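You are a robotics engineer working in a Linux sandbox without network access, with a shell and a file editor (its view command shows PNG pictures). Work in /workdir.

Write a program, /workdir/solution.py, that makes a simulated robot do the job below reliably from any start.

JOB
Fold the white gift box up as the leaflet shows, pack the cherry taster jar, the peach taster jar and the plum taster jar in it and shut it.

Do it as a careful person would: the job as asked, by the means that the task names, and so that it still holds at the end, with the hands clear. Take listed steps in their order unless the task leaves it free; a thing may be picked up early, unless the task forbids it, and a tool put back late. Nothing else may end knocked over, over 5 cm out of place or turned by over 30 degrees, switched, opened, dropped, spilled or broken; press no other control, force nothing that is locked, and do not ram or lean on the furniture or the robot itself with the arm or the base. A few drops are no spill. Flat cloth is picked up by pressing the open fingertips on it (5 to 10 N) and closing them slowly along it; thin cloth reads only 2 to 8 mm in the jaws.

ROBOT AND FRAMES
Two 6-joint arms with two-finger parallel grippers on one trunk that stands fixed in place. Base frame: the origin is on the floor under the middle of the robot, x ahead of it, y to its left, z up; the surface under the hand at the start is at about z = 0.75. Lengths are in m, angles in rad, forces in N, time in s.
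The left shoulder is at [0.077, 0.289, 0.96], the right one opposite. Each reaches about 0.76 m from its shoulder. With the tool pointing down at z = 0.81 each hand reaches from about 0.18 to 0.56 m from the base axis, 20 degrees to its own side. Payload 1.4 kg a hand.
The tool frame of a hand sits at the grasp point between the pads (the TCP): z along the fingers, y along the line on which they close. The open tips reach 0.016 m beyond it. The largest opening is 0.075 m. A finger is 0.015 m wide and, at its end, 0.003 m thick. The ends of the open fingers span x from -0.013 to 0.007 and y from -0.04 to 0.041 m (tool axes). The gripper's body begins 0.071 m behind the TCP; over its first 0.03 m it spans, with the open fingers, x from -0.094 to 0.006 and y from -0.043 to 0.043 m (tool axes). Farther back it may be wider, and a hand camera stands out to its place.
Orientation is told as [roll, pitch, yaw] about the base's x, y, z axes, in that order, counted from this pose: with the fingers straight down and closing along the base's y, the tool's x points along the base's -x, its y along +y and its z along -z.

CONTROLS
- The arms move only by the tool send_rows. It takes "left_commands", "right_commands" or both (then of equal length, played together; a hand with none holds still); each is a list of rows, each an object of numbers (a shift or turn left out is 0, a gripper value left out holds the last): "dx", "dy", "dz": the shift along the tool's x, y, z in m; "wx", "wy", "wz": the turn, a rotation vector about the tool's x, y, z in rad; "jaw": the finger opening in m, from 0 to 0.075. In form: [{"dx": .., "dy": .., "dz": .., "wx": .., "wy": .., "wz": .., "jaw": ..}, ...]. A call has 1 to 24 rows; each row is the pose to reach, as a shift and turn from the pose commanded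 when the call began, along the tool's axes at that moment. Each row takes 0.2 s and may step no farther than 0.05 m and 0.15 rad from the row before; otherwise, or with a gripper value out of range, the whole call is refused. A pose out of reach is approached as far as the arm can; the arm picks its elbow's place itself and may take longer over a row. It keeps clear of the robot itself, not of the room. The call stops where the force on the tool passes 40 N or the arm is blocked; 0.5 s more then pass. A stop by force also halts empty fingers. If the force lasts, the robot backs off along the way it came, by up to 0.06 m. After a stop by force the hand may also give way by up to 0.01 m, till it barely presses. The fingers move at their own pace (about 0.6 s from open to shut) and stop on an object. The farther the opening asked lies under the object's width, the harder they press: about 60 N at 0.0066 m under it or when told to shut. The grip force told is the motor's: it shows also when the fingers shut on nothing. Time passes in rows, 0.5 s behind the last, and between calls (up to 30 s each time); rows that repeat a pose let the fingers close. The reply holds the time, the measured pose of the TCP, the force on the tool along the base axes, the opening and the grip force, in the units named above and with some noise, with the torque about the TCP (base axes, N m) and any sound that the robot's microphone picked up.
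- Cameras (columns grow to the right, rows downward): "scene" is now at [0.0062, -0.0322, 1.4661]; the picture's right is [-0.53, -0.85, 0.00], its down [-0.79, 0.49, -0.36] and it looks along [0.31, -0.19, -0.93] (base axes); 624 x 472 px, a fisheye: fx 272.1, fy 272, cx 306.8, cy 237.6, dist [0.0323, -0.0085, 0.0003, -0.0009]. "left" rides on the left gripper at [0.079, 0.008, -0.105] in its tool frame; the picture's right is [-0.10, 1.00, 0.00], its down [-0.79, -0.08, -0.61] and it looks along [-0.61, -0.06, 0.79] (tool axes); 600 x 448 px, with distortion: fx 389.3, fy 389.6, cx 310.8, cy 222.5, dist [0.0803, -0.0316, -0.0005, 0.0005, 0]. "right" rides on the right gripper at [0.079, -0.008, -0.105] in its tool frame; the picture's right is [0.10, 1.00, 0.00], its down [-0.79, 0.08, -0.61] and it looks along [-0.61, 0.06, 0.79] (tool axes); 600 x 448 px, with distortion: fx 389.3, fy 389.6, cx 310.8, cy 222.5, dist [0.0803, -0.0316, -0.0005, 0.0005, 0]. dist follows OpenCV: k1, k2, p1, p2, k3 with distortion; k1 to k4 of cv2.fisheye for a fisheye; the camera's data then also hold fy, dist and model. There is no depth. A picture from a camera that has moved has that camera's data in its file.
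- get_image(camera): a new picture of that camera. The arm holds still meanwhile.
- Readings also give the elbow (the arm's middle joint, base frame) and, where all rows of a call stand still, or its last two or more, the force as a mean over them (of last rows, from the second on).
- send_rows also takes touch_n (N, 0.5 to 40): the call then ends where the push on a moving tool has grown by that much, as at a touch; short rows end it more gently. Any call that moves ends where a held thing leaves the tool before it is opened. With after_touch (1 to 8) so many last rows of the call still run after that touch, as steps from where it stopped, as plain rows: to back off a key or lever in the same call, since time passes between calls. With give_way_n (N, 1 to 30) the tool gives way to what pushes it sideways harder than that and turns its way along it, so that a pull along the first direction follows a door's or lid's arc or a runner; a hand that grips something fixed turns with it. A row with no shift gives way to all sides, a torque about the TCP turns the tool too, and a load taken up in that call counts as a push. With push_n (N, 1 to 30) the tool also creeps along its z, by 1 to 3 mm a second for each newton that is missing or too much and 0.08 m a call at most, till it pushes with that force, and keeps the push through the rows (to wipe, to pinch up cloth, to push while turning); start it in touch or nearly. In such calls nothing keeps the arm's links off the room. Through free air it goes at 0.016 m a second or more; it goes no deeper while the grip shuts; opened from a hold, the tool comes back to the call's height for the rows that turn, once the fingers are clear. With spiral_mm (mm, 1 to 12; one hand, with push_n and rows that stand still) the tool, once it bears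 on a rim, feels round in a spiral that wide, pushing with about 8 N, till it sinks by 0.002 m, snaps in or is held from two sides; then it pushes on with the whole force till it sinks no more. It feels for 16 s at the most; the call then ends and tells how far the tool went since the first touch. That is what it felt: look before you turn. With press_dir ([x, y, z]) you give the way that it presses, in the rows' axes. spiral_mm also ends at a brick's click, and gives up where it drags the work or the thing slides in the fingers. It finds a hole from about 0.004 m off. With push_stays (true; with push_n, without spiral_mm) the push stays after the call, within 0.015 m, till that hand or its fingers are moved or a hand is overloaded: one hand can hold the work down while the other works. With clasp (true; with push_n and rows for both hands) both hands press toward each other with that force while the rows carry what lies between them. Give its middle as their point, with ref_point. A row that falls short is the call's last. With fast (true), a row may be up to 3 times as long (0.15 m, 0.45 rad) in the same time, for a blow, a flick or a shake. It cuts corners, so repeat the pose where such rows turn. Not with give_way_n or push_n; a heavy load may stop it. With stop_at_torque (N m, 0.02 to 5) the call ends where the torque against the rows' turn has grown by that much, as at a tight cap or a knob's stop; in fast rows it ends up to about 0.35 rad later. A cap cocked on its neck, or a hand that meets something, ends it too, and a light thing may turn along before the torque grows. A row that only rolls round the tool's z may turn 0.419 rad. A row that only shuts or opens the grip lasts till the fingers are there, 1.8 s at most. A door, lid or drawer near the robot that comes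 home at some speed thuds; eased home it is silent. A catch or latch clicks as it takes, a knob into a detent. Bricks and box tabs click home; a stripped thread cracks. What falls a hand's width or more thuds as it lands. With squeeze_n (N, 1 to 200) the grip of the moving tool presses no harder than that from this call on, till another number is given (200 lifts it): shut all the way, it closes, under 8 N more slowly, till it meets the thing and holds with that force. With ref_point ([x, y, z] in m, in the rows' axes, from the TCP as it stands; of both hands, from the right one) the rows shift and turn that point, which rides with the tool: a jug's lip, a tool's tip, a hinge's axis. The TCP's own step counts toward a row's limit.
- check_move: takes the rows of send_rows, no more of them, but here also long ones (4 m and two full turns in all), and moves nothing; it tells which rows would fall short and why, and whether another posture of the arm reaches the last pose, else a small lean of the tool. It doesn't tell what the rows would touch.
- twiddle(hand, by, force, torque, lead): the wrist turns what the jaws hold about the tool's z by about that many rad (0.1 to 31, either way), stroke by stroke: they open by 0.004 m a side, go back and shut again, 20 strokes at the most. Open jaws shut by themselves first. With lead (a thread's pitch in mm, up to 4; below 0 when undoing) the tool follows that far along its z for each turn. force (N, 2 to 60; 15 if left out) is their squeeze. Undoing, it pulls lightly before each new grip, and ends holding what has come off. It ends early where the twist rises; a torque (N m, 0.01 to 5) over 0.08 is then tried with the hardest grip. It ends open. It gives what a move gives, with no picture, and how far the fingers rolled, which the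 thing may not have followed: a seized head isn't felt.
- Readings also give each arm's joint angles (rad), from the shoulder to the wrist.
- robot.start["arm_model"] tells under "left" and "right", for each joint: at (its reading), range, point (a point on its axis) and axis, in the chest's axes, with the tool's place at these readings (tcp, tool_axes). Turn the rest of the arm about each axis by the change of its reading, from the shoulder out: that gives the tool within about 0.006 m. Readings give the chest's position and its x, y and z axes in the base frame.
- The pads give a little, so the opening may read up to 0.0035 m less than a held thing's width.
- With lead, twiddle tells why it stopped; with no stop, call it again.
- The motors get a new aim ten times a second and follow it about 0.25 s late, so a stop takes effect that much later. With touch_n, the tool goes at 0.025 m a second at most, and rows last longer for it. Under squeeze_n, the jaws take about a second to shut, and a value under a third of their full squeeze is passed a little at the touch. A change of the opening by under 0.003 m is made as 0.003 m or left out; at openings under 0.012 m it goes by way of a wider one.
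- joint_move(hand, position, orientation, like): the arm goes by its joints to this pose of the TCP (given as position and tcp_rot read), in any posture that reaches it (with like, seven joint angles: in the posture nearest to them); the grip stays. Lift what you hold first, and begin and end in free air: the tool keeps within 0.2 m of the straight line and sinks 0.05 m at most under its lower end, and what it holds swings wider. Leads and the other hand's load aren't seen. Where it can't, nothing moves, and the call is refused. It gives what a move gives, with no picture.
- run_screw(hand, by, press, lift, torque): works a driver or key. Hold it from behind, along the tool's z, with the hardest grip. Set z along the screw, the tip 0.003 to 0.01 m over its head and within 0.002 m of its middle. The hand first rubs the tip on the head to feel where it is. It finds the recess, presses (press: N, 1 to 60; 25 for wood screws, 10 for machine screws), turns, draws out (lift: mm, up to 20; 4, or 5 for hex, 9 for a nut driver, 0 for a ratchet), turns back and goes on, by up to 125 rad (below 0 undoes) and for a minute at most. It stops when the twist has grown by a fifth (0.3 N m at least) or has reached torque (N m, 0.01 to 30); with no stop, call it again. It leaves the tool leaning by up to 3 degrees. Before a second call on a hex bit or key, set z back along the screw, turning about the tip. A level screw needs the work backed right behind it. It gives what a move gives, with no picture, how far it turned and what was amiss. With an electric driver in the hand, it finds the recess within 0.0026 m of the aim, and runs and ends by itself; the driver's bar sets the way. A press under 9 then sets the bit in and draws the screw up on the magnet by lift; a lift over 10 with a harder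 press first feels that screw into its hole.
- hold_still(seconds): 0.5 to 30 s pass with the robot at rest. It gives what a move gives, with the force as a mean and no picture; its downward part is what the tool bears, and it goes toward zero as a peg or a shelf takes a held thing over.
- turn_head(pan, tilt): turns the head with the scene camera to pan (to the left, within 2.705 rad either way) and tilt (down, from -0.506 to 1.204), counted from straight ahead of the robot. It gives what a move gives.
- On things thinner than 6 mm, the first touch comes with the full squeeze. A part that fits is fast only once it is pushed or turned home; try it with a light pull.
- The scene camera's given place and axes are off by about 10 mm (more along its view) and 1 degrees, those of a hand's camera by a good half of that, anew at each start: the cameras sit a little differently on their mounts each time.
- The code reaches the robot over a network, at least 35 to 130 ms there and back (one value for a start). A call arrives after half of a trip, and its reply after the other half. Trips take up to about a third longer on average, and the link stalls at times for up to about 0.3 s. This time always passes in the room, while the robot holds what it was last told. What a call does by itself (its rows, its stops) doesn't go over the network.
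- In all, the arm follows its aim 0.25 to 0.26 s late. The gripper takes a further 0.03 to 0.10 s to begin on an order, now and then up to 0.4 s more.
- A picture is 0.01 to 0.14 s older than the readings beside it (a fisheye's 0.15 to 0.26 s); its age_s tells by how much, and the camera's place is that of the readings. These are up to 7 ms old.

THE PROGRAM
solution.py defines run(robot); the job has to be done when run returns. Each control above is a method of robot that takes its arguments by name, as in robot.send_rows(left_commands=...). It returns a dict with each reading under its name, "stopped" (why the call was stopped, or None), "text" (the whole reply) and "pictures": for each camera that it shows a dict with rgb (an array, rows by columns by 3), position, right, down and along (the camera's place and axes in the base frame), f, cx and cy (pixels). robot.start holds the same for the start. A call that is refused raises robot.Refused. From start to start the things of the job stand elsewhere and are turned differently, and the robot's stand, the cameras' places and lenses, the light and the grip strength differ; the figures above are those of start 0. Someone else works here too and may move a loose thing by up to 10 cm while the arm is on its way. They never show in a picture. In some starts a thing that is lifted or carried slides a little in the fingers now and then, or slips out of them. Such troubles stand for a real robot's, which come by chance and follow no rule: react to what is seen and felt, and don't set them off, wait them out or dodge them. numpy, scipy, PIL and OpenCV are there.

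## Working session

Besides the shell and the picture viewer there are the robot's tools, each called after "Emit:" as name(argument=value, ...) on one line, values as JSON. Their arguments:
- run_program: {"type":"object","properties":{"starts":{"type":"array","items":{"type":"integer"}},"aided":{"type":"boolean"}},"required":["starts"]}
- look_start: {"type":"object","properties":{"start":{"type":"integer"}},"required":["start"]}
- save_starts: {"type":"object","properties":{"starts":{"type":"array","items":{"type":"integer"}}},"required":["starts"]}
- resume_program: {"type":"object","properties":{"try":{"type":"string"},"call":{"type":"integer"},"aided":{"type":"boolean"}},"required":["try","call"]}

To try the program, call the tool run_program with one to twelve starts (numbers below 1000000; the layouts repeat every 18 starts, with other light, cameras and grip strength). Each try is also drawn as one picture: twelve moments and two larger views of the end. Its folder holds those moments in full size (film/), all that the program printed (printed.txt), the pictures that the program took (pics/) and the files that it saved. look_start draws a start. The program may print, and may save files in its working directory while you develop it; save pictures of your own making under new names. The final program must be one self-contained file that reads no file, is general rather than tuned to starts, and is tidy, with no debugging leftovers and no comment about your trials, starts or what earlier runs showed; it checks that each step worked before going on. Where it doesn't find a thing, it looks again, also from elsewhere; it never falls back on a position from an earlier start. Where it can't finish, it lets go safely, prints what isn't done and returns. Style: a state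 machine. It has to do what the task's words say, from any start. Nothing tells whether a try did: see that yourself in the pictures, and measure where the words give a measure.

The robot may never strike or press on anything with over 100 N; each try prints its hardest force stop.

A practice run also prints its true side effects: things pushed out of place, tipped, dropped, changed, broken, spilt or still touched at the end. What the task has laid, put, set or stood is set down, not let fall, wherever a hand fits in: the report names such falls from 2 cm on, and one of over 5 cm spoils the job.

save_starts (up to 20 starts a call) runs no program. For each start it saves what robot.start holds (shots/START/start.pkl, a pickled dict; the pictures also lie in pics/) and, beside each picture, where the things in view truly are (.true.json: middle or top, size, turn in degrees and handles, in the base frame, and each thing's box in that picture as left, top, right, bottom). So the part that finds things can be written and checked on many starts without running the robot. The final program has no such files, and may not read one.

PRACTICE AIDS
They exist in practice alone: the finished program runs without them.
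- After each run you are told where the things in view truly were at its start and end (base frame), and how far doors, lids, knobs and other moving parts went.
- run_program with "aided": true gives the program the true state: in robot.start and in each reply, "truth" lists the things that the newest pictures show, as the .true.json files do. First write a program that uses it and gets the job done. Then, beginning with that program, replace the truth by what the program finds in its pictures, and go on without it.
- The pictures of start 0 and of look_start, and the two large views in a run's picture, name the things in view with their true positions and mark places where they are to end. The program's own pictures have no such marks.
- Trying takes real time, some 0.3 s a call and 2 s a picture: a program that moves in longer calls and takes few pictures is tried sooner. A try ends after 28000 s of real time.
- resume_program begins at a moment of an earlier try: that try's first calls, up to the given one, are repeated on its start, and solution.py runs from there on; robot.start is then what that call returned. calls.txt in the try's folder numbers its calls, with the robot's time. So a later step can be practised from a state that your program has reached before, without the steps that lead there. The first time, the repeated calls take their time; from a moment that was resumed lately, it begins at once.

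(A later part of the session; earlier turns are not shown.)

```bash
cd /workdir && cat src/plan.py && cat src/trace.py && cat exp/e46.py && sed -n 1,125p src/dbg.py
```

```text
# ---------------------------------------------------------------- room to move

# Balls (x, z or x, y, z, then radius) that fill a finger and the rest of a hand, in the tool frame.
FINGER = np.array([(-3.5, 13.5, 2), (3.5, 13.5, 2), (-10, 6, 2.5), (3.5, 6, 2.5), (-17, -3, 3), (-7, -3, 3), (3, -3, 3),
                   (-26, -13, 4), (-12, -13, 4), (2, -13, 4), (-37, -24, 6), (-18, -24, 6), (0, -24, 6),
                   (-55, -38, 8), (-37, -38, 8), (-19, -38, 8), (-2, -38, 8),
                   (-88, -54, 12), (-67, -52, 12), (-45, -54, 12), (-23, -54, 12), (-2, -54, 12)]) * MM
BODY = np.array([(x, y, -76, 19) for x in (-80, -44, -8) for y in (-28, 0, 28)]
                + [(-44, 0, -110, 33), (-44, 0, -150, 34), (0, 0, -122, 9), (22, 0, -122, 9), (44, 0, -122, 9),
                   (84, 0, -112, 27)]) * MM
HAND = np.vstack([np.c_[FINGER[:, 0], s * FINGER[:, 2], FINGER[:, 1:]] for s in (1, -1)] + [BODY])
LOAD = np.array([0, 0, 11, 29]) * MM
OPENING = np.outer(np.repeat([0.5, -0.5, 0], [len(FINGER), len(FINGER), len(BODY)]), EY)
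RADII = np.r_[HAND[:, 3], np.array([37, 40] + [42] * 10 + [45]) * MM].astype(np.float32)
DEPTH = np.r_[TIP[2] - HAND[:, 2], [0.2] * 4]
OUTER = len(DEPTH)
NEED = np.clip(2 * MM + 0.08 * DEPTH, 2 * MM, 14 * MM).astype(np.float32)
COARSE = np.flatnonzero((RADII > 7 * MM) | (RADII < 2.2 * MM))


def balls(arm, q, jaw, base=None):
    """The centres of the balls that fill an arm, from its fingertips back to its foot."""
    T, P, axes = arm.chain.forward(q)
    foot, shoulder, elbow, wrist, bend = np.moveaxis(P, -2, 0)[:5]
    back, steps = np.cross(unit(wrist - elbow), axes[..., 2, :]), np.linspace(0, 1, 5)
    links = [2 * bend - apply(T, arm.chain.wrist), bend] + [wrist + t * (elbow - wrist + back * 50 * MM) for t in steps]
    links += [elbow + t * (shoulder - elbow) for t in steps] + [foot]
    hand = apply(T, HAND[:, :3] + np.asarray(jaw)[..., None, None] * OPENING)
    centres = np.concatenate([hand, np.stack(links, -2)], -2).astype(np.float32)
    return apply((arm.base() if base is None else base).astype(np.float32), centres)


def both_balls(arm, q, jaw, give=0):
    """An arm's balls as they truly lie and as the robot is told; both must keep clear of the other arm's."""
    return np.array([balls(arm, q, jaw), balls(arm, q - arm.bend(q) + give, jaw, np.eye(4))])


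def standing(arm):
    return both_balls(arm, arm.q[None], arm.gap, arm.chain.inverse(arm.aim)[0] - arm.chain.inverse(arm.reading)[0])


class Slab:
    """An obstacle: an upright block, or with a radius a round thing."""

    def __init__(self, x, y, yaw, length, width, top, radius=0.0):
        self.seat, self.half, self.top, self.radius = on_table(x, y, yaw), np.array([length, width]) / 2, top, radius
        self.back = inv(self.seat).astype(np.float32)

    def distance(self, pts):
        """How far points (3 by n) are from the block."""
        d = self.back[:3, :3] @ pts + self.back[:3, 3:]
        outside = lambda d: np.sqrt((np.maximum(d, 0) ** 2).sum(0)) + np.minimum(d.max(0), 0)
        return outside(np.array([outside(abs(d[:2]) - self.half[:, None].astype(np.float32)) - self.radius, d[2] - self.top]))


ROBOT_BODY = [Slab(0, 0, 0, 0.32, 0.84, 0.15), Slab(0, 0, 0, 0.12, 0.12, 0.8)]


def columns(pts):
    return np.ascontiguousarray(pts.reshape(-1, 3).T, np.float32)


def gap_among(pts, obstacles):
    flat = columns(pts)
    return np.min([slab.distance(flat) for slab in obstacles] + [np.ones_like(flat[0])], 0).reshape(pts.shape[:-1])


# A room is a clearance in units of its need: 1 is the least that is comfortable.

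def room_at(centres, box, seat, touched=(), depth=0):
    """The outer balls' room at the box; the fingers' ends may touch some panels."""
    local = apply(inv(seat).astype(np.float32), centres[:, :OUTER])
    gap = box.distance(columns(local), touched, np.tile(DEPTH < depth, len(local)))
    return (gap.reshape(-1, OUTER) - RADII[:OUTER]) / NEED


def room_around(centres, things):
    """The outer balls' room at things on the table and, true or told, at the robot's body."""
    outer = centres[..., :OUTER, :]
    gap = np.minimum(gap_among(outer[0], things), gap_among(outer, ROBOT_BODY).min(0))
    return (gap - RADII[:OUTER]) / (NEED + 6 * MM)


def room_between(a, b):
    """The room of one arm's coarse balls from the other arm."""
    a, b, radii = a[..., COARSE, :], b[..., COARSE, :], RADII[COARSE]
    squares = -2 * a @ np.swapaxes(b, -1, -2)
    squares += (a * a).sum(-1)[..., None] + 1e-6
    squares += (b * b).sum(-1)[..., None, :]
    gaps = np.sqrt(squares, out=squares)
    gaps -= radii[:, None]
    return (gaps.min(-2).min(0) - radii) / (14 * MM)


def free_room(arm, q, jaw, other, box, things):
    """The rooms of an arm's postures among all that stands still."""
    centres = both_balls(arm, q, jaw)
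    near = np.minimum(room_at(centres[0], box.local(), box.seat()), room_around(centres, things))
    rooms = [near, room_between(standing(other), centres)]
    if arm.laden:
        jar = apply(arm.tool_at(q), LOAD[:3])
        gap = np.minimum(box.local().distance(columns(apply(inv(box.seat()), jar))), gap_among(jar, things))
        rooms.append((gap[:, None] - LOAD[3]) / (8 * MM))
    return np.hstack(rooms)


def lack(room):
    """Shortfalls for rooms: a mild one below 1.6 and a steep one below 0.8."""
    return np.concatenate([1.6 - room, 4 * (0.8 - room)], -1)


def cost_of(shortfalls):
    return (np.maximum(shortfalls, 0) ** 2).sum(-1)


def newton_step(value, slope, damping, least, most):
    """The bounded, damped step that does most for linearised shortfalls."""
    near = value > -0.3 * abs(slope).sum(1)
    value, slope = value[near], slope[near]
    step, held = np.zeros(len(least)), np.zeros(len(least), bool)
    for share in (1, 0.6, 0.6, 0.6, 0.5, 0.5):
        active = value + slope @ step > 0
        pull = slope[active].T @ (value + slope @ step)[active] + damping * step
        held = ((step <= least) & (pull > 0)) | ((step >= most) & (pull < 0))
        step = np.clip(step - share * np.linalg.solve(slope[active].T @ slope[active] + np.diag(damping + 1e9 * held), pull), least, most)
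    return step


def descend(shortfalls, x, lo, hi, rounds):
    """Lower the cost from each row of x; every round goes on with only so many of the best."""
    span = hi - lo
    probes = np.vstack([np.zeros(len(span)), np.diag(span)[span > 0] * 1e-3])
    tries = [dict(cost=np.inf, next=row, damping=1.0) for row in x]
    for count in rounds:
        tries = sorted(tries, key=lambda t: t["cost"])[:count]
        values = shortfalls(np.vstack([t["next"] + probes for t in tries])).reshape(len(tries), len(probes), -1)
        for t, value in zip(tries, values):
            cost = cost_of(value[0])
            t["damping"] *= 0.5 if cost < t["cost"] else 5
            if cost < t["cost"]:
                t.update(cost=cost, x=t["next"], value=value[0], slope=(value[1:] - value[0]).T / 1e-3)
            least, most = ((bound - t["x"])[span > 0] / span[span > 0] for bound in (lo, hi))
            step = newton_step(t["value"], t["slope"], t["damping"] * (20 * t["cost"] + 5), least, most)
            t["next"] = t["x"] + step @ probes[1:] / 1e-3
    best = min(tries, key=lambda t: t["cost"])
    return best["x"], best["cost"]


JOINT_WEIGHTS = np.array([2, 2, 2, 1, 1, 0.7])


def route(arm, goal, jaw, other, box, things):
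    """Joint angles that lead an arm through free air to a goal, with more room the farther from both ends; or None."""
    ends = np.array([arm.q, goal])

    def judge(vias, count=10):
        stops = np.concatenate([np.tile(ends[0], (len(vias), 1, 1)), vias.reshape(-1, 2, 6), np.tile(goal, (len(vias), 1, 1))], 1)
        legs = np.diff(stops, axis=1)
        q = (stops[:, :-1, None] + np.linspace(0, 1, count + 1)[1:, None] * legs[:, :, None]).reshape(-1, 6)
        room = free_room(arm, q, jaw, other, box, things)
        margin = np.minimum(0.06 * norm((q - ends[:, None]) * JOINT_WEIGHTS).min(0), 25 * MM)
        tight = np.c_[2 * lack(room), 0.3 * (4 - room), (margin[:, None] - (room[:, :OUTER] - 1) * NEED) / (8 * MM)].reshape(len(vias), -1)
        length = (legs * JOINT_WEIGHTS).reshape(len(vias), -1)
        return np.c_[tight, length, -length], tight.max(), room.min()

    lo, hi = np.tile(arm.chain.lo + 0.15, 2), np.tile(arm.chain.hi - 0.15, 2)
    least = min(0.4, free_room(arm, ends, jaw, other, box, things).min() - 0.3)
    vias = straight = (np.array([[2, 1], [1, 2]]) @ ends).ravel() / 3
    for spread, tolerated in ((0.3, 0.3), (0.7, 2.5), (1.2, np.inf), (None, np.inf)):
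        _, tight, room = judge(vias[None], 40)
        if tight < tolerated and room > least:
            return np.vstack([vias.reshape(2, 6), goal])
        if spread:
            tries = np.clip(np.vstack([vias, straight + spread * RANDOM.normal(size=(40, 12))]), lo, hi)
            vias = descend(lambda x: judge(x)[0], tries[np.argsort(cost_of(judge(tries)[0]))], lo, hi, [3] * 2 + [1] * 5)[0]


def tool_turn(lean_x, lean_y, roll):
    """A tool rolled about the vertical, its fingers then swung toward x and y by these angles."""
    return turn(vec(lean_y, -lean_x, 0)) @ turn(vec(0, 0, roll)) @ DOWN


def placed(R, p, point=TIP):
    """The tool pose that has a point of the tool at p."""
    return pose(R, p - rotate(R, point))


def backed(T, distance):
    return shifted(T, -np.asarray(distance)[..., None] * T[..., :3, 2])


GAZE = unit([-0.42, 0, 0.91])


def viewpoints(arm, target, distance, count):
    """Random reachable postures whose camera has the target in the clear part of its picture."""
    R = tool_turn(*RANDOM.uniform(-1.1, 1.1, (2, count)), RANDOM.uniform(-np.pi, np.pi, count))
    q, leeway = arm.solve(placed(R, target, arm.mount[:3, 3] + GAZE * RANDOM.uniform(*distance, (count, 1))))
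    return q[leeway > 0.15]


import traceback
CPU = time.process_time
_locate, _stays, ME, _print = locate, stays, [], print


def print(*a, **k):
    with open('log.txt', 'a') as f:
        _print(*a, file=f)


def locate(shapes, expected, spread, others=(), anywhere=False):
    t, c = CPU(), ME[0]
    r = _locate(shapes, expected, spread, others, anywhere)
    c.keep('look', shapes, expected=(expected.T, expected.angles), spread=spread, others=[b.angles for b in others], lost=anywhere, got=(r.box.T, r.box.angles))
    state_text(c.rig.reply)
    s = ''
    if 'box' in TRUE:
        tb = true_box(); d = (r.box.angles - tb.angles) / DEG
        s = 'ERR %.0f %.0f y%.1f ' % (*(r.box.T[:2, 3] - tb.T[:2, 3]) * 1000, wrap(heading(r.box.T) - heading(tb.T)) / DEG) + ' '.join('%s%+d' % (short(p.name), v) for p, v in zip(PANELS, d) if abs(v) > 4)
    c.say('look%d sh%.2f' % (len(shapes), r.share), box_text(r.box), s, 'cpu %.0f' % (CPU() - t))
    return r


def stays(shapes, box):
    r, c = _stays(shapes, box), ME[0]
    if not r:
        c.say('ALARM', box_text(box).split('box')[1], '| true', state_text(c.rig.reply))
        c.keep('moved', shapes, expected=(box.T, box.angles))
    return r


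class Traced(Packer):
    LIMIT = 2900
    STOP = None
    crashes = 0

    def __init__(self, robot):
        Packer.__init__(self, robot)
        ME[:] = [self]
        rig = self.rig
        def take(reply):
            Rig.take(rig, reply)
            extra = [l for l in reply['text'].split('\n') if l and not l.startswith(('stops so', 'left_', 'right_', 'clock', 'chest', 'head', 'left joints', 'right joints'))]
            if extra or reply['stopped']:
                self.say('TEXT n%d' % rig.robot.n, ' '.join(extra)[:420], *(['F', reply['left_ft_force'], reply['right_ft_force']] if reply['stopped'] else []))
            return reply
        rig.take = take

    def clock(self):
        return self.rig.reply['clock']

    def say(self, *a):
        print('%d' % self.clock(), *a)

    def run(self, state=State.SURVEY):
        Packer.run(self, state)
        self.say('END', self.left(), state_text(self.rig.reply), 'cpu %d' % CPU())
        _print('END %d' % self.clock(), self.left()[:2], 'troubles', self.counts['troubles'], 'crashes', self.crashes)

    def advance(self, state):
        if self.clock() > self.LIMIT or self.crashes > 2 or (self.STOP and self.STOP(self)):
            return State.END
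        if state is State.PLAN:
            checkpoint(self, clicked=[s.title for s in self.clicked])
        self.say('--', state.name, 'n%d' % self.rig.robot.n, (self.step.title if state is State.FOLD else self.wanted if 'JAR' in state.name else ''))
        try:
            return Packer.advance(self, state)
        except Exception:
            print(traceback.format_exc()); self.crashes += 1
            return State.RECOVER

    def on_calibrate(self):
        r = Packer.on_calibrate(self)
        self.say('cal', box_text(self.box), '|', state_text(self.rig.reply))
        return r

    def on_plan(self):
        t = CPU()
        r = Packer.on_plan(self)
        if r is not State.FINISH:
            ch = self.choice
            self.say('plan %s: %s cost %.0f room %.2f cpu %d' % (self.wanted or self.step.title, ch.arms[0].side[0], ch.cost, ch.room, CPU() - t),
                     '-> (%.2f %.2f %d)' % (*ch.seat[:2, 3], heading(ch.seat) / DEG) if r is State.RESEAT else '')
        return r

    def keep(self, tag, shapes, **more):
        sights = [(dict(s.sight.view.__dict__, rgb=cv2.imencode('.jpg', s.sight.view.rgb, [1, 97])[1]), s.sight.T, zlib.compress((s.sight.hidden > 0).tobytes())) for s in shapes]
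        cams = [next(getattr(k, 'side', 'scene') for k, p in self.palettes.items() if p is s.palette) for s in shapes]
        pickle.dump(dict(sights=sights, cams=cams, true=dict(TRUE), table=self.table, **more), open('%s%d.pkl' % (tag, self.rig.robot.n), 'wb'))

    def perform(self, choice):
        self.say('do', '+'.join(type(m).__name__ for m in choice.job.motions), choice.arms[0].side[0], ' '.join('%.2f' % v if abs(v) < 10 else '%d' % v for v in choice.x))
        rig, seat = self.rig, self.box.seat()
        def noted(motions, **pace):
            r = Rig.move_together(rig, motions, **pace)
            if len(motions) > 1 or 'rest' in pace:
                note(rig, '   .', list(motions)[-1], seat)
            return r
        rig.move_together = noted
        try:
            Packer.perform(self, choice)
        finally:
            del rig.move_together

    def see_jar(self, sight, around, span, least=0.45):
        score, foot = find_jar(sight, self.wanted, self.level_at(around), span)
        r = Packer.see_jar(self, sight, around, span, least)
        true = [t['centre'] for n, t in TRUE.items() if isinstance(n, str) and self.wanted in n and 'centre' in t]
        self.say('jar %s %.2f' % (self.wanted, score), (self.jars[self.wanted] if r else foot).round(3), 'true', true)
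        return r
def run(robot):
    Traced(Counted(robot)).run()


np.set_printoptions(precision=3, suppress=True, linewidth=220)
SHORT = {'front wall': 'front', 'back wall': 'back', 'lid': 'lid', 'tuck flap': 'tuck'}
for _s, _l in (('left', -1), ('right', 1)):
    for _a, _b in (('front ear', 'front ear'), ('back ear', 'back ear'), ('outer wall', 'outer'), ('wall top', 'top'), ('inner wall', 'inner'), ('lid wing', 'wing')):
        SHORT[_s + ' ' + _a] = (_b, _l)
TRUE = {}


def short(name):
    if isinstance(name, str):
        return {'front': 'F', 'back': 'B', 'lid': 'L', 'tuck': 'TK'}.get(name, name)
    return 'lr'[name[1] > 0] + {'front ear': 'fe', 'back ear': 'be', 'outer': 'O', 'top': 'T', 'inner': 'I', 'wing': 'W'}[name[0]]


def truth(r):
    cur = {}
    tr = r.get('truth') or []
    for t in (tr['things'] if isinstance(tr, dict) else tr):
        n = t['name'].replace('white gift box', '').strip()
        cur[SHORT.get(n, n or 'box')] = t
    TRUE.update(cur)
    return cur


def true_box():
    b = TRUE['box']
    return Box(on_table(b['centre'][0], b['centre'][1], b['yaw'] * DEG), [TRUE.get(p.name, {'now': 0})['now'] * DEG for p in PANELS])


def state_text(r):
    cur = truth(r)
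    b = cur.get('box')
    s = ' '.join('%s=%d' % (short(k), round(cur[k]['now'])) for k in SHORT.values() if k in cur and abs(cur[k]['now']) > 2.4)
    return s + (' (%d %d y%d t%d)' % (*np.round(np.array(b['centre'][:2]) * 1000), b['yaw'], b['tilt']) if b else '')


def box_text(box):
    s = ' '.join('%s=%d' % (short(p.name), round(box[p.name])) for p in PANELS[1:] if abs(box[p.name]) > 1.4)
    return s + ' box(%.3f %.3f %.3f y%d t%d)' % (*box.T[:3, 3], round(heading(box.T) / DEG), round(np.arccos(min(box.T[2, 2], 1)) / DEG))


def note(rig, tag, arm=None, B=None):
    r = rig.reply
    s = ''
    if arm is not None:
        Bi = np.eye(4) if B is None else inv(B)
        s = '%s %d,%d,%d F %d,%d,%d g%d' % (arm.side[0], *np.round(apply(Bi @ arm.tool, TIP) * 1000), *np.round(Bi[:3, :3] @ arm.push()), round(arm.gap * 1000))
    print('%d %s %s | %s' % (r['clock'], tag, s, state_text(r)))


VERBOSE = True
import pickle, base64, zlib, time


class Counted:
    def __init__(self, robot, start=None, n=0):
        self.robot, self.n, self.start, self.Refused = robot, n, start or robot.start, robot.Refused

    def __getattr__(self, name):
        f = getattr(self.robot, name)
        def call(**k):
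            self.n += 1
            r = f(**k)
            truth(r)
            return r
        return call


def checkpoint(c, **more):
    start = {k: v for k, v in c.rig.robot.start.items() if k in ('arm_model', 'chest axes', 'chest position') or k.startswith(('left_', 'right_'))}
    start['pictures'] = {k: dict(v, rgb=np.zeros(v['rgb'].shape[:2]+(0,), np.uint8)) for k, v in c.rig.robot.start['pictures'].items()}
    d = dict(start=start, n=c.rig.robot.n, arms=[(a.error, a.aim, a.jaw, a.reading, a.gap) for a in c.arms], scene=c.rig.scene_error, box=(c.box.T, c.box.angles),
             things=[(s.seat, s.half, s.top, s.radius) for s in c.things], table=c.table, jars=c.jars, true=dict(TRUE), more=more, packed=getattr(c, 'packed', {}),
             palettes=[zlib.compress(p.counts.tobytes()) for p in c.palettes.values()])
    pickle.dump(d, open('cp%d.pkl' % d['n'], 'wb'))


def restore(robot, d, cls=None):
    if isinstance(d, str):
        d = pickle.loads(zlib.decompress(base64.b64decode(d)))
    c = (cls or Packer)(Counted(robot, d['start'], d['n']))
    for a, v in zip(c.arms, d['arms']):
        a.error, a.aim, a.jaw, a.reading, a.gap = v
    for a in c.arms: a.lens.size, a.lens.rgb = np.array([600, 448]), np.zeros((448, 600, 3), np.uint8)
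    c.rig.scene_error, c.box, c.table = d['scene'], Box(*d['box']), d['table']
    c.tray, c.leaflet = [Slab(*seat[:2, 3], heading(seat), *(2 * half), *rest) for seat, half, *rest in d['things'][:2]]
    c.jars, c.packed, c.calibrated = d.get('jars', {}), d.get('packed', {}), True
    if c.jars: c.tray.top = TRAY[2]
    c.rig.reply = robot.start
    TRUE.update(d['true'])
    c.more = d['more']
    c.clicked = {s for s in FOLDING if s.title in c.more.get('clicked', ()) or ('clicked' not in c.more and s.latches and not s.due(c.box))}
    for p, v in zip(c.palettes.values(), d.get('palettes', ())): p.counts = np.frombuffer(zlib.decompress(v), np.float32).reshape(p.counts.shape).copy()
    return c


def explain(ch, limit=0.8):
    if not VERBOSE: return print('  %s cost %.0f room %.2f at %.2f %.2f %d' % (ch.arms[0].side[0], ch.cost, ch.room, *ch.x[-3:-1], ch.x[-1] / DEG))
    job, arms = ch.job, ch.arms
    x = ch.x[None]; seats = on_table(*x[:, -3:].T); keys = job.keys(x)
    flaws = job.rooms(arms, x)[1]
    out = ['%s cost %.1f room %.2f flaws %.1f seat %.1f' % (arms[0].side[0], ch.cost, ch.room, (flaws ** 2).sum(), cost_of(job.cell.seat_lack(seats))[0])]
    centres, now = [], {}
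    for h, (arm, ks) in enumerate(zip(arms, keys)):
        q, give, room = job.reach(arm, seats, ks)
        if room.min() < limit: out.append('%d.%d %s %.1f' % (h, room.argmin() % len(ks), ['lee', 'aimlee', 'lag', 'table', 'jump'][room.argmin() // len(ks)], room.min()))
        centres.append(both_balls(arm, q, np.array([k.gap for k in ks]), give))
        r = room_around(centres[-1], job.cell.things)[:, 0]
        if r.min() < limit: out.append('%d.%d obst %.1f b%d' % (h, r.min(1).argmin(), r.min(), r.min(0).argmin()))
    for h, (m, part) in enumerate(zip(job.motions, np.split(x.T, job.cuts))):
        if min([9] + [r[0] for r in m.rooms(*part)]) < limit: out.append('%d own' % h)
    for moment in moments(keys):
        for hand, i in moment.items(): now[hand] = keys[hand][i], centres[hand][:, i]
        box = keys[hand][i].box or box
        for h, (k, at) in now.items():
            r = room_at(at[0], box, seats, k.touched, k.depth)[0]
            if r.min() < limit and (h == hand or r.min() < 0.6): out.append('%d.%d box(h%d) %.1f b%d' % (hand, i, h, r.min(), r.argmin()))
        if len(now) == 2:
            r = room_between(now[0][1], now[1][1]).min()
            if r < limit: out.append('%d.%d arms %.1f' % (hand, i, r))
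    print('  ' + '; '.join(out)[:300]); print('  x', ' '.join('%.2f' % v if abs(v) < 10 else '%d' % v for v in ch.x))
```

```bash
cd /workdir && W=210 python3 tools/log.py 074 12 1690 1960 -v | cut -c1-230 | head -90
```

```text
1692    . r 92,-34,63 F 0,0,-10 g0 | F=90 B=91 lT=83 rfe=90 rO=90 rT=85 rI=94 rW=69 (409 26 y-84 t0)
1696    . l -98,50,125 F 1,0,-1 g26 | F=90 lO=90 lT=83 rfe=90 rO=90 rT=85 rI=94 rW=69 (409 26 y-84 t0)
1699    . l -98,49,122 F 1,0,-1 g2 | F=90 lO=90 lT=83 lI=96 rfe=90 rO=90 rT=85 rI=94 rW=69 (409 26 y-84 t0)
1702    . l -83,31,120 F 0,0,-1 g2 | F=90 L=4 lO=90 lT=83 lI=96 lW=80 rfe=90 rO=90 rT=85 rI=94 rW=69 (411 25 y-86 t0)
1714    . l -73,34,121 F -1,-1,0 g2 | L=4 lO=90 lT=83 lI=96 lW=115 rfe=90 rO=90 rT=85 rI=94 rW=69 (411 25 y-86 t0)
1716    . l -87,34,121 F 0,0,-1 g2 | F=90 L=4 lO=90 lT=83 lI=96 lW=71 rfe=90 rO=90 rT=85 rI=94 rW=69 (411 25 y-86 t0)
1718    . l -105,-16,158 F 0,-1,1 g26 | F=90 lT=83 lW=68 rfe=89 rO=90 rT=85 rI=94 rW=69 (411 25 y-86 t0)
1718 -- INSPECT n711
1718 L.77 F=91 B=90 rfe=90 rbe=90 rW=73 rO=90 rT=86 rI=94 lfe=90 lbe=90 lW=72 lO=89 lT=86 lI=94 (.413 .023 y-86) E2,-2 
1726 L.72  (.413 .023 y-86) E2,-2 
1730 L.75  (.413 .023 y-86) E2,-2 
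1730 -- PLAN n722
1730 P fold tuck: r 7 .55 cpu 1
1730 -- FOLD n722 fold tuck
1739 do Pinch r 65 242 -2.79 -.47 .41 .02 -1.50
1741    . r 51,47,185 F -1,0,0 g26 | F=90 B=90 lT=83 lI=96 lW=68 rO=90 rT=85 rI=94 rW=69 (411 25 y-86 t0)
1744    . r 51,47,185 F 0,0,0 g2 | F=90 B=90 lT=83 lI=96 lW=68 rO=90 rT=85 rI=94 rW=69 (411 25 y-86 t0)
1746    . r 52,-2,169 F -1,1,-2 g2 | F=90 B=91 L=17 TK=40 lT=83 lW=68 rO=90 rT=85 rI=94 rW=69 (412 25 y-86 t0)
1758    . r 51,-5,159 F -1,1,-3 g2 | F=90 B=91 L=17 TK=68 lT=83 lW=70 rO=90 rT=85 rI=94 rW=69 (412 25 y-86 t0)
1760    . r 50,16,176 F 0,0,0 g2 | F=90 B=91 L=9 TK=41 lT=83 lI=96 lW=68 rO=90 rT=85 rI=94 rW=69 (414 28 y-86 t0)
1761    . r 50,16,175 F 1,0,0 g26 | F=90 B=91 L=7 TK=39 lT=83 lI=96 lW=68 rO=90 rT=85 rI=94 rW=69 (414 28 y-86 t0)
1763    . r 110,2,189 F 1,0,1 g26 | F=90 B=91 L=7 TK=39 lT=83 lW=68 rO=90 rT=85 rI=94 rW=69 (414 28 y-86 t0)
1763 -- INSPECT n734
1763 L.93 L=9 TK=37 (.414 .026 y-87) E-0,-2 
1770 L.79  (.414 .027 y-86) E0,-1 
1770 -- PLAN n740
1770 P crease tuck: l 1 1.56 cpu 0
1770 -- FOLD n740 crease tuck
1779 do Crimp l -7.37 .23 .16 -.00 .32 .41 .03 -1.51
1780    . l -9,49,201 F 0,0,0 g74 | F=90 B=91 L=7 TK=39 lO=90 lT=83 lI=96 lW=68 rT=85 rI=94 rW=69 (414 28 y-86 t0)
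1782    . l -8,26,167 F 0,0,-3 g74 | F=90 B=91 L=17 TK=68 lO=90 lT=84 lI=96 lW=68 rT=85 rI=94 rW=69 (414 28 y-86 t0)
1784    . l -8,19,148 F 0,0,-5 g59 | F=90 B=91 L=18 TK=100 lO=90 lT=84 lI=95 lW=69 rT=86 rI=94 rW=69 (414 28 y-86 t0)
1794    . l -10,10,130 F 0,0,-3 g36 | F=90 B=91 L=17 TK=122 lO=90 lT=84 lI=95 lW=68 rT=86 rI=94 rW=68 (412 28 y-86 t0)
1797    . l -7,37,184 F 0,0,0 g75 | F=90 B=90 L=6 TK=72 lO=90 lT=84 lI=95 lW=68 rT=86 rI=94 rW=68 (412 28 y-86 t0)
1798    . l -20,31,230 F 0,-1,2 g75 | F=90 B=90 L=6 TK=72 lO=90 lT=84 lI=95 lW=68 rT=86 rI=94 rW=68 (412 28 y-86 t0)
1798 -- INSPECT n751
1798 L.87 TK=70 lW=82 (.412 .026 y-87) E0,-2 lW+14
1806 L.70 rfe=95 lW=89 (.414 .028 y-87) E2,-0 lW+21
1806 -- PLAN n757
1806 P crease right wing: l 6 1.29 cpu 1
1806 -- FOLD n757 crease right wing
1819 do Press+Crimp l -158 6.61 .23 -.16 -3.11 169 -1.00 -.01 .00 .90 .41 .03 -1.51
1821    . l -93,5,68 F 0,0,0 g0 | F=90 B=89 L=6 TK=72 lO=90 lT=84 lI=95 lW=75 rfe=89 rT=86 rW=68 (417 27 y-89 t0)
1823    . l -98,4,58 F 0,0,-16 g0 | F=90 B=89 L=6 TK=72 lO=90 lT=84 lI=95 lW=69 rfe=89 rT=86 rW=68 (417 27 y-89 t0)
1828    . r 101,61,119 F -1,0,0 g75 | F=90 B=89 L=6 lO=90 lT=84 lI=95 lW=69 rO=90 rT=86 rI=94 rW=68 (417 27 y-89 t0)
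1830    . r 82,43,112 F -1,0,0 g57 | L=6 TK=72 lO=90 lT=84 lI=95 lW=69 rfe=89 rO=90 rT=86 rI=94 rW=102 (417 27 y-89 t0)
1831    . r 70,34,110 F -1,0,0 g38 | L=5 TK=72 lO=90 lT=84 lI=95 lW=69 rfe=89 rO=90 rT=86 rI=94 rW=120 (417 27 y-89 t0)
1833    . r 66,34,111 F -1,-1,0 g24 | L=6 TK=72 lO=90 lT=84 lI=95 lW=70 rfe=89 rO=90 rT=86 rI=94 rW=138 (416 27 y-89 t0)
1834    . r 63,36,111 F -2,-1,0 g18 | L=6 TK=72 lO=90 lT=84 lI=95 lW=70 rfe=89 rO=90 rT=86 rI=94 rW=149 (416 27 y-89 t0)
1844    . r 56,40,114 F 0,-1,1 g12 | B=90 L=4 TK=72 lO=90 lT=84 lI=95 lW=68 rO=90 rT=86 rI=94 rW=164 (415 27 y-90 t0)
1846    . r 88,54,117 F 0,0,1 g75 | F=90 L=4 TK=72 lO=90 lT=84 lI=95 lW=68 rO=90 rT=86 rI=94 rW=95 (415 27 y-90 t0)
1847    . r 134,51,139 F 2,-1,1 g75 | F=90 B=90 L=4 lO=90 lT=84 lI=95 lW=68 rO=90 rT=86 rI=94 rW=95 (415 27 y-90 t0)
1849    . l -99,10,99 F 0,0,1 g0 | B=90 L=3 TK=72 lO=90 lT=84 lI=95 lW=74 rO=90 rT=86 rI=94 rW=95 (416 26 y-91 t0)
1849 -- INSPECT n773
1849 L.86 rfe=90 rW=98 lW=99 (.418 .024 y-91) E2,-2 lW+25
1858 L.69 lW=90 (.418 .025 y-91) E2,-1 lW+22
1858 -- PLAN n779
1858 P shut lid: l 3 1.54 cpu 1
1858 -- FOLD n779 shut lid
1875 do Shut l -1.07 .39 .19 .25 .42 .03 -1.59
1877    . l -2,41,177 F -1,0,2 g67 | F=90 B=90 L=4 TK=72 lbe=89 lO=90 lT=84 lI=95 lW=68 rT=86 rW=95 (416 26 y-91 t0)
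1879    . l -3,17,150 F 0,0,-1 g64 | F=90 B=91 L=15 TK=94 lbe=90 lO=90 lT=84 lI=95 lW=68 rT=86 rW=95 (416 26 y-91 t0)
1880    . l -3,6,133 F 0,0,-4 g52 | F=90 B=91 L=16 TK=109 lbe=90 lO=90 lT=84 lI=95 lW=67 rT=86 rW=95 (416 26 y-91 t0)
1882    . l -2,9,127 F 0,-1,-5 g38 | F=90 B=91 L=17 TK=122 lbe=90 lO=90 lT=84 lI=95 lW=67 rT=86 rW=95 (415 26 y-91 t0)
1884    . l -1,3,110 F 1,-1,-7 g39 | F=90 B=91 L=25 TK=140 lbe=89 lO=90 lT=96 lI=84 lW=68 rT=86 rW=95 (415 26 y-91 t1)
1886    . l -1,7,112 F 2,-2,-7 g39 | F=90 B=91 L=25 TK=150 lbe=89 lO=90 lT=96 lI=83 lW=66 rT=86 rW=95 (415 26 y-91 t3)
1888    . l 4,-12,84 F 1,-3,-6 g58 | F=90 B=91 L=12 TK=104 lbe=90 lT=95 lI=85 lW=66 rT=86 rI=94 rW=95 (391 24 y-90 t0)
1905    . l 4,-16,75 F 1,-2,-13 g62 | F=90 B=91 L=17 TK=98 lbe=90 lT=95 lI=85 lW=66 rT=86 rI=94 rW=95 (390 24 y-90 t0)
1906    . l 4,-17,78 F 1,-4,-2 g62 | F=90 B=91 L=17 TK=88 lbe=90 lO=90 lT=95 lI=85 lW=66 rT=86 rI=94 rW=95 (388 24 y-90 t0)
1907    . l -4,-39,120 F 0,-1,1 g62 | F=90 B=91 L=11 TK=84 lbe=90 lO=90 lT=95 lI=85 lW=66 rT=86 rW=95 (370 28 y-90 t0)
1907 -- INSPECT n794
1907 L.86 L=12 TK=97 rW=79 (.371 .025 y-90) E1,-3 TK+13 rW-15 lW+22 lT-8 lI+9
1919 L.72 L=6 TK=80 rW=95 lW=73 (.370 .025 y-90) E0,-3 lW+7 lT-8 lI+9
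1919 -- PLAN n800
1919 P crease left wing: r 5 .96 cpu 3
1919 -- FOLD n800 crease left wing
1937 do Press+Crimp r 158 15 -.23 -.22 .01 169 1.00 -.00 -.00 -.59 .37 .03 -1.57
1939    . r 90,17,74 F -1,0,-2 g0 | F=90 B=91 L=7 TK=78 lT=95 lW=66 rO=90 rT=86 rI=94 rW=95 (370 28 y-90 t0)
1941    . r 95,16,62 F -1,0,-17 g0 | F=90 B=91 L=7 TK=78 lT=95 lW=66 rO=90 rT=86 rI=94 rW=95 (370 28 y-90 t0)
1949    . l -99,58,120 F 2,1,-1 g75 | B=91 L=7 lO=90 lT=95 lI=85 lW=66 rO=90 rT=86 rI=94 rW=95 (370 28 y-90 t0)
1950    . l -83,42,114 F 1,0,0 g57 | L=9 TK=78 lO=90 lT=95 lI=85 lW=96 rO=90 rT=86 rI=94 rW=95 (370 28 y-90 t0)
1952    . l -71,33,112 F 0,0,0 g39 | L=8 TK=78 lfe=89 lO=90 lT=95 lI=85 lW=116 rO=90 rT=86 rI=94 rW=95 (370 28 y-90 t0)
1953    . l -65,32,113 F 1,0,0 g25 | L=10 TK=78 lfe=90 lO=90 lT=95 lI=85 lW=135 rO=90 rT=86 rI=94 rW=95 (370 28 y-90 t0)
1955    . l -63,36,114 F 2,-1,0 g17 | L=9 TK=78 lO=90 lT=95 lI=85 lW=151 rO=90 rT=86 rI=94 rW=95 (369 28 y-90 t0)
```

```bash
cd /workdir && cat tools/common.py && cat tools/looktest.py && ls runs/074_start12/look*.pkl | wc -l && ls runs/074_start12 | head -30
```

```text
import sys,pickle,json,glob,os
for _f in ('kin','cam','geo','track','look','find','plan','rig','step','motions','jobs','cal','cell','main','dbg'): exec(open(f'/workdir/src/{_f}.py').read())
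np.set_printoptions(precision=3,suppress=True,linewidth=200)
def start(s): return pickle.load(open(f'/workdir/shots/{s}/start.pkl','rb'))
from PIL import Image
def loadpic(f):
    d=json.load(open(f.replace('.png','.json'))); d['rgb']=np.array(Image.open(f).convert('RGB')); return View(d)
def save(img,f='view/a.png'): Image.fromarray(img).save('/workdir/'+f)
def tile(ims,cols=3,scale=1):
    h=max(i.shape[0] for i in ims); w=max(i.shape[1] for i in ims); cols=min(cols,len(ims))
    M=np.zeros((h*((len(ims)+cols-1)//cols),w*cols,3),np.uint8)
    for i,im in enumerate(ims): M[h*(i//cols):h*(i//cols)+im.shape[0],w*(i%cols):w*(i%cols)+im.shape[1]]=im
    return M if scale==1 else cv2.resize(M,None,fx=scale,fy=scale,interpolation=cv2.INTER_AREA if scale<1 else cv2.INTER_CUBIC)
def overlay(v,box,T,im=None,col=(0,255,0),text=''):
    im=v.rgb.copy() if im is None else im
    k,X=visible_edges(box,v,T)[:2]
    if len(k):
        for p in v.project(X,T): cv2.circle(im,(int(round(p[0]*4)),int(round(p[1]*4))),4,col,-1,cv2.LINE_AA,2)
    cv2.putText(im,text,(3,14),0,0.5,(255,255,0),1)
    return im
exec(open('/workdir/tools/fake.py').read())
def cell_from(f,cls=None):
    d=pickle.load(open(f,'rb')); fk=Fake(0)
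    for k,v in zip(('left','right'),d['arms']): fk.T[k]=v[3]; fk.gap[k]=v[4]
    return restore(fk,d,cls)
def load_sight(d,T,hidden):
    v=View.__new__(View); v.__dict__.update(d); s=Sight(v,T,np.zeros((0,4))); s.hidden=hidden.astype(np.float32); return s
def load_look(f):
    d=pickle.load(open(f,'rb')); sights=[]
    for v,T,h in d['sights']:
        v=dict(v,rgb=cv2.imdecode(v['rgb'],1)); sights.append(load_sight(v,T,np.frombuffer(zlib.decompress(h),bool).reshape(v['rgb'].shape[:2])))
    run=os.path.dirname(f); n=int(re.findall(r'\d+',os.path.basename(f))[0])
    cps=sorted(glob.glob(run+'/cp*.pkl'),key=lambda g:abs(int(re.findall(r'\d+',os.path.basename(g))[0])-n))
    d['cell']=cell_from(cps[0]); d['sights']=sights; d['expected']=Box(*d['expected']); TRUE.clear(); TRUE.update(d['true']); d['truth']=true_box()
    return d
def numbered(pat): return sorted(glob.glob(pat),key=lambda g:(os.path.dirname(g),int(re.findall(r'\d+',os.path.basename(g))[0])))
def pic_file(run,st,call):
    d=f'/workdir/runs/{run}_start{st}'; calls=[int(l.split()[0]) for l in open(d+'/calls.txt') if 'get_image' in l]
    fs=[f for f in numbered(d+'/pics/*.png')][3:]
    return fs[calls.index(call)]
def rgb_of(f): return np.array(Image.open(f).convert('RGB'))
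# replay saved looks: looktest.py RUN START [-m]
exec(open('/workdir/tools/common.py').read())
def true_seat_box(d,gauge):
    tb=d['truth']; return tb.at(shifted(tb.T,np.r_[gauge,0]))
def replay(run,st,show=None):
    pal={True:Palette(),False:Palette()}; gauge=None; bad=n=0
    files=sorted(glob.glob(f'/workdir/runs/{run}_start{st}/look*.pkl'),key=lambda g:int(re.findall(r'\d+',os.path.basename(g))[0]))
    for f in files:
        d=load_look(f); name=os.path.basename(f)[:-4]; tb=d['truth']
        if int(re.findall(r'\d+',name)[0])>LAST.get((run,st),1e9): break
        mk=lambda: [Shape(s,d['cell'].bare,pal[s.view.fisheye]) for s in d['sights']]
        if gauge is None:
            if name[0]=='m' or abs(wrap(heading(d['got'][0])-heading(tb.T)))>0.03: continue
            gauge=d['got'][0][:2,3]-tb.T[:2,3]
            for sh in mk(): sh.teach(Box(*d['got']))
        shapes=mk(); t=time.time()
        err=lambda b: (norm(b.T[:2,3]-tb.T[:2,3]-gauge)*1000,abs(wrap(heading(b.T)-heading(tb.T)))/DEG)
        if name[0]=='m':
            b=displaced(shapes,d['expected']); e0=err(d['expected']); e=err(b or d['expected'])
            if e[0]>12 or e[1]>5 or (b and e0[0]<6 and e0[1]<2): print(st,name,'was %.0f/%.0f'%e0,'now %.0f/%.0f'%e,b is not None,len(shapes))
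            continue
        if d['lost'] or err(d['expected'])[0]>70: 
            if 'L' not in OPT: continue
        sp=np.where(d['spread']>20*DEG,55*DEG,d['spread']); r=locate(shapes,d['expected'],sp,[Box(np.eye(4),a) for a in d['others']],d['lost']); n+=1
        hid=lambda p: isinstance(p.name,tuple) and 'ear' in p.name[0] and tb['outer',p.name[1]]>80
        off=['%s%+d'%(short(p.name),v) for p,v in zip(PANELS,(r.box.angles-tb.angles)/DEG) if abs(v)>8 and not hid(p)]
        if off or err(r.box)[0]>5 or r.share<0.62: bad+=1; print(st,name,'sh%.2f'%r.share,'%.0f/%.0f'%err(r.box),*off,'t%.0f'%(time.time()-t),flush=True)
        if r.share>0.62:
            for sh in shapes: sh.teach(r.box)
        if show and name in show:
            ims=[]
            for sh in shapes:
                v=np.clip(sh.votes,-1,1); ims+=[cv2.resize(overlay(sh.sight.view,r.box,sh.sight.T),(520,390)),cv2.resize(np.stack([np.clip(-v,0,1)*160,np.clip(v,0,1)*255,0*v],-1).astype(np.uint8),(520,390))]
            save(tile(ims[::2]+ims[1::2],3)); return
    print('==',st,bad,'of',n)
LAST={('073',1):1210,('073',2):620,('073',3):420,('073',11):760}
OPT=os.environ.get('OPT','')
if __name__=='__main__' and len(sys.argv)>2:
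    for st in sys.argv[2].split(','): replay(sys.argv[1],int(st),sys.argv[3:])
107
calls.txt
cp104.pkl
cp119.pkl
cp133.pkl
cp149.pkl
cp166.pkl
cp187.pkl
cp204.pkl
cp219.pkl
cp247.pkl
cp262.pkl
cp280.pkl
cp297.pkl
cp312.pkl
cp341.pkl
cp358.pkl
cp373.pkl
cp388.pkl
cp403.pkl
cp438.pkl
cp455.pkl
cp470.pkl
cp503.pkl
cp518.pkl
cp525.pkl
cp534.pkl
cp546.pkl
cp55.pkl
cp560.pkl
cp573.pkl
```

```bash
cd /workdir && cat src/geo.py && cat src/find.py
```

```text
# ---------------------------------------------------------------- the box

CARD = 3 * MM
CREASE = 1.9  # N m to be asked for per metre of crease


class Panel:
    """One panel of the flat blank: its outline, and the crease that joins it to its parent."""

    def __init__(self, name, parent, pivot, out, outline, creases):
        self.name, self.parent = name, parent
        self.pivot = np.r_[np.array(pivot) * MM, CARD / 2]
        self.out = np.r_[out, 0.0]
        self.axis = np.cross(self.out, EZ)
        self.outline = np.array(outline, float) * MM
        self.creases = creases
        self.moment = CREASE * np.ptp(self.outline @ self.axis[:2])
        hull = cv2.convexHull(self.outline.astype(np.float32))[:, 0]
        along = np.roll(hull, -1, 0) - hull
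        self.normals = unit(np.c_[along[:, 1], -along[:, 0]]).astype(np.float32)
        self.offsets = (self.normals * hull).sum(1)

    def beyond(self, pts):
        """How far points (3 by n) of the flat frame lie outside the outline."""
        return (self.normals @ pts[:2] - self.offsets[:, None]).max(0)


def make_panels():
    """The mailer's blank; x runs along the front wall, y toward the lid, sizes in millimetres."""
    def both(half):
        return half + [(-x, y) for x, y in half[::-1]]

    def flip(outline, sx, sy=1):
        return [(sx * x, sy * y) for x, y in outline]

    ear = [(90.5, 54.3), (133, 54.3), (137.2, 58.5), (137.2, 94.4), (112.3, 108.7), (90.5, 110.3)]
    wing = [(82.5, 114.5), (90, 116), (99, 119.5), (108, 125.3), (117, 133.5), (125, 143.5), (133.7, 156.5),
            (133.7, 186.8), (82.5, 205)]
    inner = [(160.8, -48.7), (219.8, -45.7), (219.8, -9), (222.8, -9), (222.8, 9), (219.8, 9), (219.8, 45.7), (160.8, 48.7)]
    notch = [(90.5, -51.5), (90.5, -112.4), (10.5, -112.4), (7.4, -105), (0.1, -101.9)]
    tuck = [(77.4, 211.4), (77.4, 245.5), (74.6, 256), (66.9, 263.7), (56.4, 266.5)]
    panels = [Panel("floor", None, (0, 0), (1, 0), both([(93.3, -51.5), (93.3, 51.5)]), (0, 1, 2, 3)),
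              Panel("front", "floor", (0, -51.5), (0, -1), both(notch), (0, 8, 9)),
              Panel("back", "floor", (0, 51.5), (0, 1), both([(90.5, 51.5), (90.5, 112.4)]), (0, 1, 2, 3)),
              Panel("lid", "back", (0, 112.4), (0, 1), both([(82.5, 112.4), (82.5, 211.4)]), (0, 1, 2, 3)),
              Panel("tuck", "lid", (0, 211.4), (0, 1), both(tuck), (9,))]
    for s in (1, -1):
        out = (s, 0)
        panels += [
            Panel(("front ear", s), "front", (89.6 * s, 0), out, flip(ear, s, -1), (5,)),
            Panel(("back ear", s), "back", (89.6 * s, 0), out, flip(ear, s), (5,)),
            Panel(("wing", s), "lid", (81.6 * s, 0), out, flip(wing, s), (8,)),
            Panel(("outer", s), "floor", (93.3 * s, 0), out,
                  flip([(93.3, -52.8), (154.3, -52.8), (154.3, 52.8), (93.3, 52.8)], s), (1, 3)),
            Panel(("top", s), ("outer", s), (154.3 * s, 0), out,
                  flip([(154.3, -49), (160.8, -49), (160.8, 49), (154.3, 49)], s), (1, 3)),
            Panel(("inner", s), ("top", s), (160.8 * s, 0), out, flip(inner, s), (7,))]
    return panels


PANELS = make_panels()
INDEX = {p.name: i for i, p in enumerate(PANELS)}
CREASE_AXES = np.array([p.axis for p in PANELS])


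class Box:
    """The pose of the box's floor, the angle of every crease, and where these carry each panel."""

    def __init__(self, T, angles=None):
        self.T = T
        self.angles = np.zeros(len(PANELS)) if angles is None else np.array(angles, float)
        frames = [T]
        for p, R in zip(PANELS[1:], turn(CREASE_AXES * self.angles[:, None])[1:]):
            frames.append(frames[INDEX[p.parent]] @ pose(R, p.pivot - R @ p.pivot))
        self.frames = np.array(frames)

    def __getitem__(self, name):
        return self.angles[INDEX[name]] / DEG

    def folded(self, changes):
        angles = self.angles.copy()
        for name, degrees in changes.items():
            angles[INDEX[name]] = degrees * DEG
        return Box(self.T, angles)

    def at(self, T):
        return Box(T, self.angles)

    def spot(self, name, x, y, z):
        """Where a point of a panel is, given in millimetres on the flat blank; z is 0 on its outer face."""
        return rotate(self.frames[INDEX[name]], vec(x, y, z) * MM) + self.frames[INDEX[name], :3, 3]

    def corners(self):
        return [apply(F, np.c_[p.outline, np.zeros(len(p.outline))]) for p, F in zip(PANELS, self.frames)]

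    def rim(self):
        """Points along all panels' outlines, those at the floor's corners first."""
        return np.vstack([self.corners()[0], rotate(self.frames[EDGE_PANEL[::5]], vec(*EDGE_POINT[::5].T, 0)) + self.frames[EDGE_PANEL[::5], :3, 3]])

    def seat(self):
        """Where the floor lies when it is pressed flat on the table."""
        normal = self.T[:3, 2]
        level = turn(unit(np.cross(normal, EZ)) * np.arccos(min(normal[2], 1))) @ self.T[:3, :3]
        low = np.array([0, -np.sign(self.T[2, 1]) * 51.5 * MM, 0])
        return on_table(*(apply(self.T, low) - level @ low)[:2], heading(level))

    def flat(self, name="floor"):
        """The box in the frame of its seat, with one panel lying on the table."""
        return self.at(inv(self.frames[INDEX[name]]) @ self.T)

    def local(self):
        return self.at(inv(self.seat()) @ self.T)

    @cached_property
    def raised(self):
        return [(p, F) for p, F, corners in zip(PANELS, inv(self.frames).astype(np.float32), self.corners()) if corners[:, 2].max() > CARD]

    def distance(self, pts, touched=(), free=False):
        """How far points (3 by n) in the seat's frame are from the table and from every raised panel."""
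        nearest = pts[2] - np.float32(CARD / 2)
        for p, F in self.raised:
            flat = F[:3, :3] @ pts + F[:3, 3:]
            gap = np.hypot(np.maximum(p.beyond(flat), 0), flat[2] - CARD / 2)
            nearest = np.minimum(nearest, gap + free if p.name in touched else gap)
        return nearest - CARD / 2


# ---------------------------------------------------------------- finding things from above

def path_samples(corners, step=5 * MM):
    """Points along an anticlockwise path, and its outward normals."""
    points, normals = [], []
    for a, b in zip(np.array(corners[:-1], float), np.array(corners[1:], float)):
        t = np.arange(step / 2, norm(b - a), step) / norm(b - a)
        points += list(a + t[:, None] * (b - a))
        normals += [unit([b[1] - a[1], a[0] - b[0]])] * len(t)
    return np.array(points), np.array(normals)


def blank_outline():
    beside = np.c_[EDGE_POINT + 4 * MM * EDGE_NORMAL].T
    free = np.min([p.beyond(beside) for p in PANELS], 0) > 0
    return EDGE_POINT[free], EDGE_NORMAL[free]


TRAY = np.array([120, 260, 11]) * MM
LEAFLET = np.array([420, 200, 270]) * MM
BLANK_OUTLINE = blank_outline()
TRAY_OUTLINE = path_samples(TRAY[:2] / 2 * [(-1, -1), (1, -1), (1, 1), (-1, 1), (-1, -1)])
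LEAFLET_FOOT = path_samples([(0.08, 0.23), (0, 0.21), (0, -0.21), (0.08, -0.23)])
TABLE_CORNER = path_samples([(0, 0.9), (0, 0), (0.55, 0)], 10 * MM)


class Plan:
    """A picture laid out on a level, as if seen from straight above."""
    STEP = 4 * MM
    XS, YS = np.arange(0.05, 1.0, STEP), np.arange(-0.7, 0.8, STEP)

    def __init__(self, sight, height):
        grid = vec(self.XS[:, None], self.YS, TABLE + height)
        self.red, self.green, self.blue = np.log(np.moveaxis(sight.view.sample(grid, T=sight.T), -1, 0) + np.float32(8))
        self.clear = sight.view.sample(grid, 1 - sight.hidden, sight.T)

    def match(self, feature, contrast, outline, yaws, blur=1.0, allowed=None):
        """The best place of an outline within which a feature is higher than outside, and the share that fits."""
        smooth = cv2.GaussianBlur(feature, (0, 0), blur)
        slope = np.array(np.gradient(smooth)) * 2.5 * blur
        slope *= self.clear / np.maximum(np.hypot(*slope), contrast)
        size = 2 * int(norm(outline[0]).max() / self.STEP) + 5
        best = -1, None
        for yaw in yaws:
            points, normals = (v @ turn(yaw * EZ)[:2, :2].T for v in outline)
            kernels = np.zeros((size, size, 2), np.float32)
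            np.add.at(kernels, tuple((points / self.STEP + size // 2).round().astype(int).T), -normals / len(points))
            score = sum(cv2.filter2D(slope[i], -1, kernels[..., i], borderType=cv2.BORDER_CONSTANT) for i in (0, 1))
            if allowed is not None:
                score *= allowed
            i, j = np.unravel_index(score.argmax(), score.shape)
            if score[i, j] > best[0]:
                best = score[i, j], on_table(self.XS[i], self.YS[j], yaw)
        return best


def find_blank(sight):
    plan = Plan(sight, CARD)
    return plan.match(plan.blue, 0.15, BLANK_OUTLINE, np.arange(-180, 180, 2.5) * DEG, 1.3)


def find_tray(sight):
    plan = Plan(sight, TRAY[2])
    return plan.match(plan.red - plan.green, 0.25, TRAY_OUTLINE, np.arange(-90, 90, 2.5) * DEG)


def find_table(sight):
    """The table's near right corner; the table lies along its x and y."""
    plan = Plan(sight, 0)
    plan.clear[plan.XS < 0.215] *= 0.3
    return plan.match(plan.red - plan.blue, 0.25, TABLE_CORNER, np.arange(-60, 60, 1.5) * DEG, 2)


def find_leaflet(sight, table):
    """The middle of the leaflet's foot; the leaflet leans along its x."""
    plan = Plan(sight, 0)
    depth = apply(inv(table), vec(plan.XS[:, None], plan.YS, TABLE))[..., 0]
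    return plan.match(plan.blue, 0.25, LEAFLET_FOOT, heading(table) + np.arange(-30, 31, 1.5) * DEG, 1.3, (depth > 0.3) & (depth < 0.7))


JAR_RADIUS, JAR_HEIGHT = 21 * MM, 38 * MM
# How much darker than its white label each jar's lid is, in the logarithms of red, green and blue.
LIDS = {"cherry": (0.4, 1.15, 1.15), "peach": (0.0, 0.35, 1.1), "plum": (0.65, 1.0, 0.75)}


def find_jar(sight, name, around, span):
    """The foot of the standing jar with this lid, within a span of a place on the level it stands on, and how clearly it shows."""
    step = max(MM, span / 130)
    axis = np.arange(-span, span, step)
    grid = around + vec(axis[:, None], axis, JAR_HEIGHT)
    colour = np.log(sight.view.sample(grid, T=sight.T) + np.float32(8))
    reach = int(JAR_RADIUS / step)
    clear = cv2.erode(sight.view.sample(grid, 1 - sight.hidden, sight.T), np.ones((reach, reach)), borderValue=0) > 0.5
    patch = vec(*np.ogrid[-reach:reach + 1, -reach:reach + 1]) * step / MM
    tint, best = unit(LIDS[name]).astype(np.float32), (0, around)
    mean = lambda mask: cv2.filter2D(colour, -1, mask / np.float32(mask.sum()))
    for yaw in np.arange(0, 180, 15) * DEG:
        along, across = np.moveaxis(patch @ turn(yaw * EZ)[:2, :2], -1, 0)
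        label, lid = mean((abs(along) < 14.5) & (abs(across) < 6)), norm(patch) < 19
        darker = np.array([label - mean(lid & (s * across > 7) & (t * along > 0)) for s in (1, -1) for t in (1, -1)])
        depth = darker @ tint
        score = (depth - 2.5 * norm(darker - depth[..., None] * tint)).mean(0) - 1.5 * depth.std(0)
        i, j = np.unravel_index((score * clear).argmax(), score.shape)
        if score[i, j] * clear[i, j] > best[0]:
            best = score[i, j], grid[i, j] - JAR_HEIGHT * EZ
    return best
```

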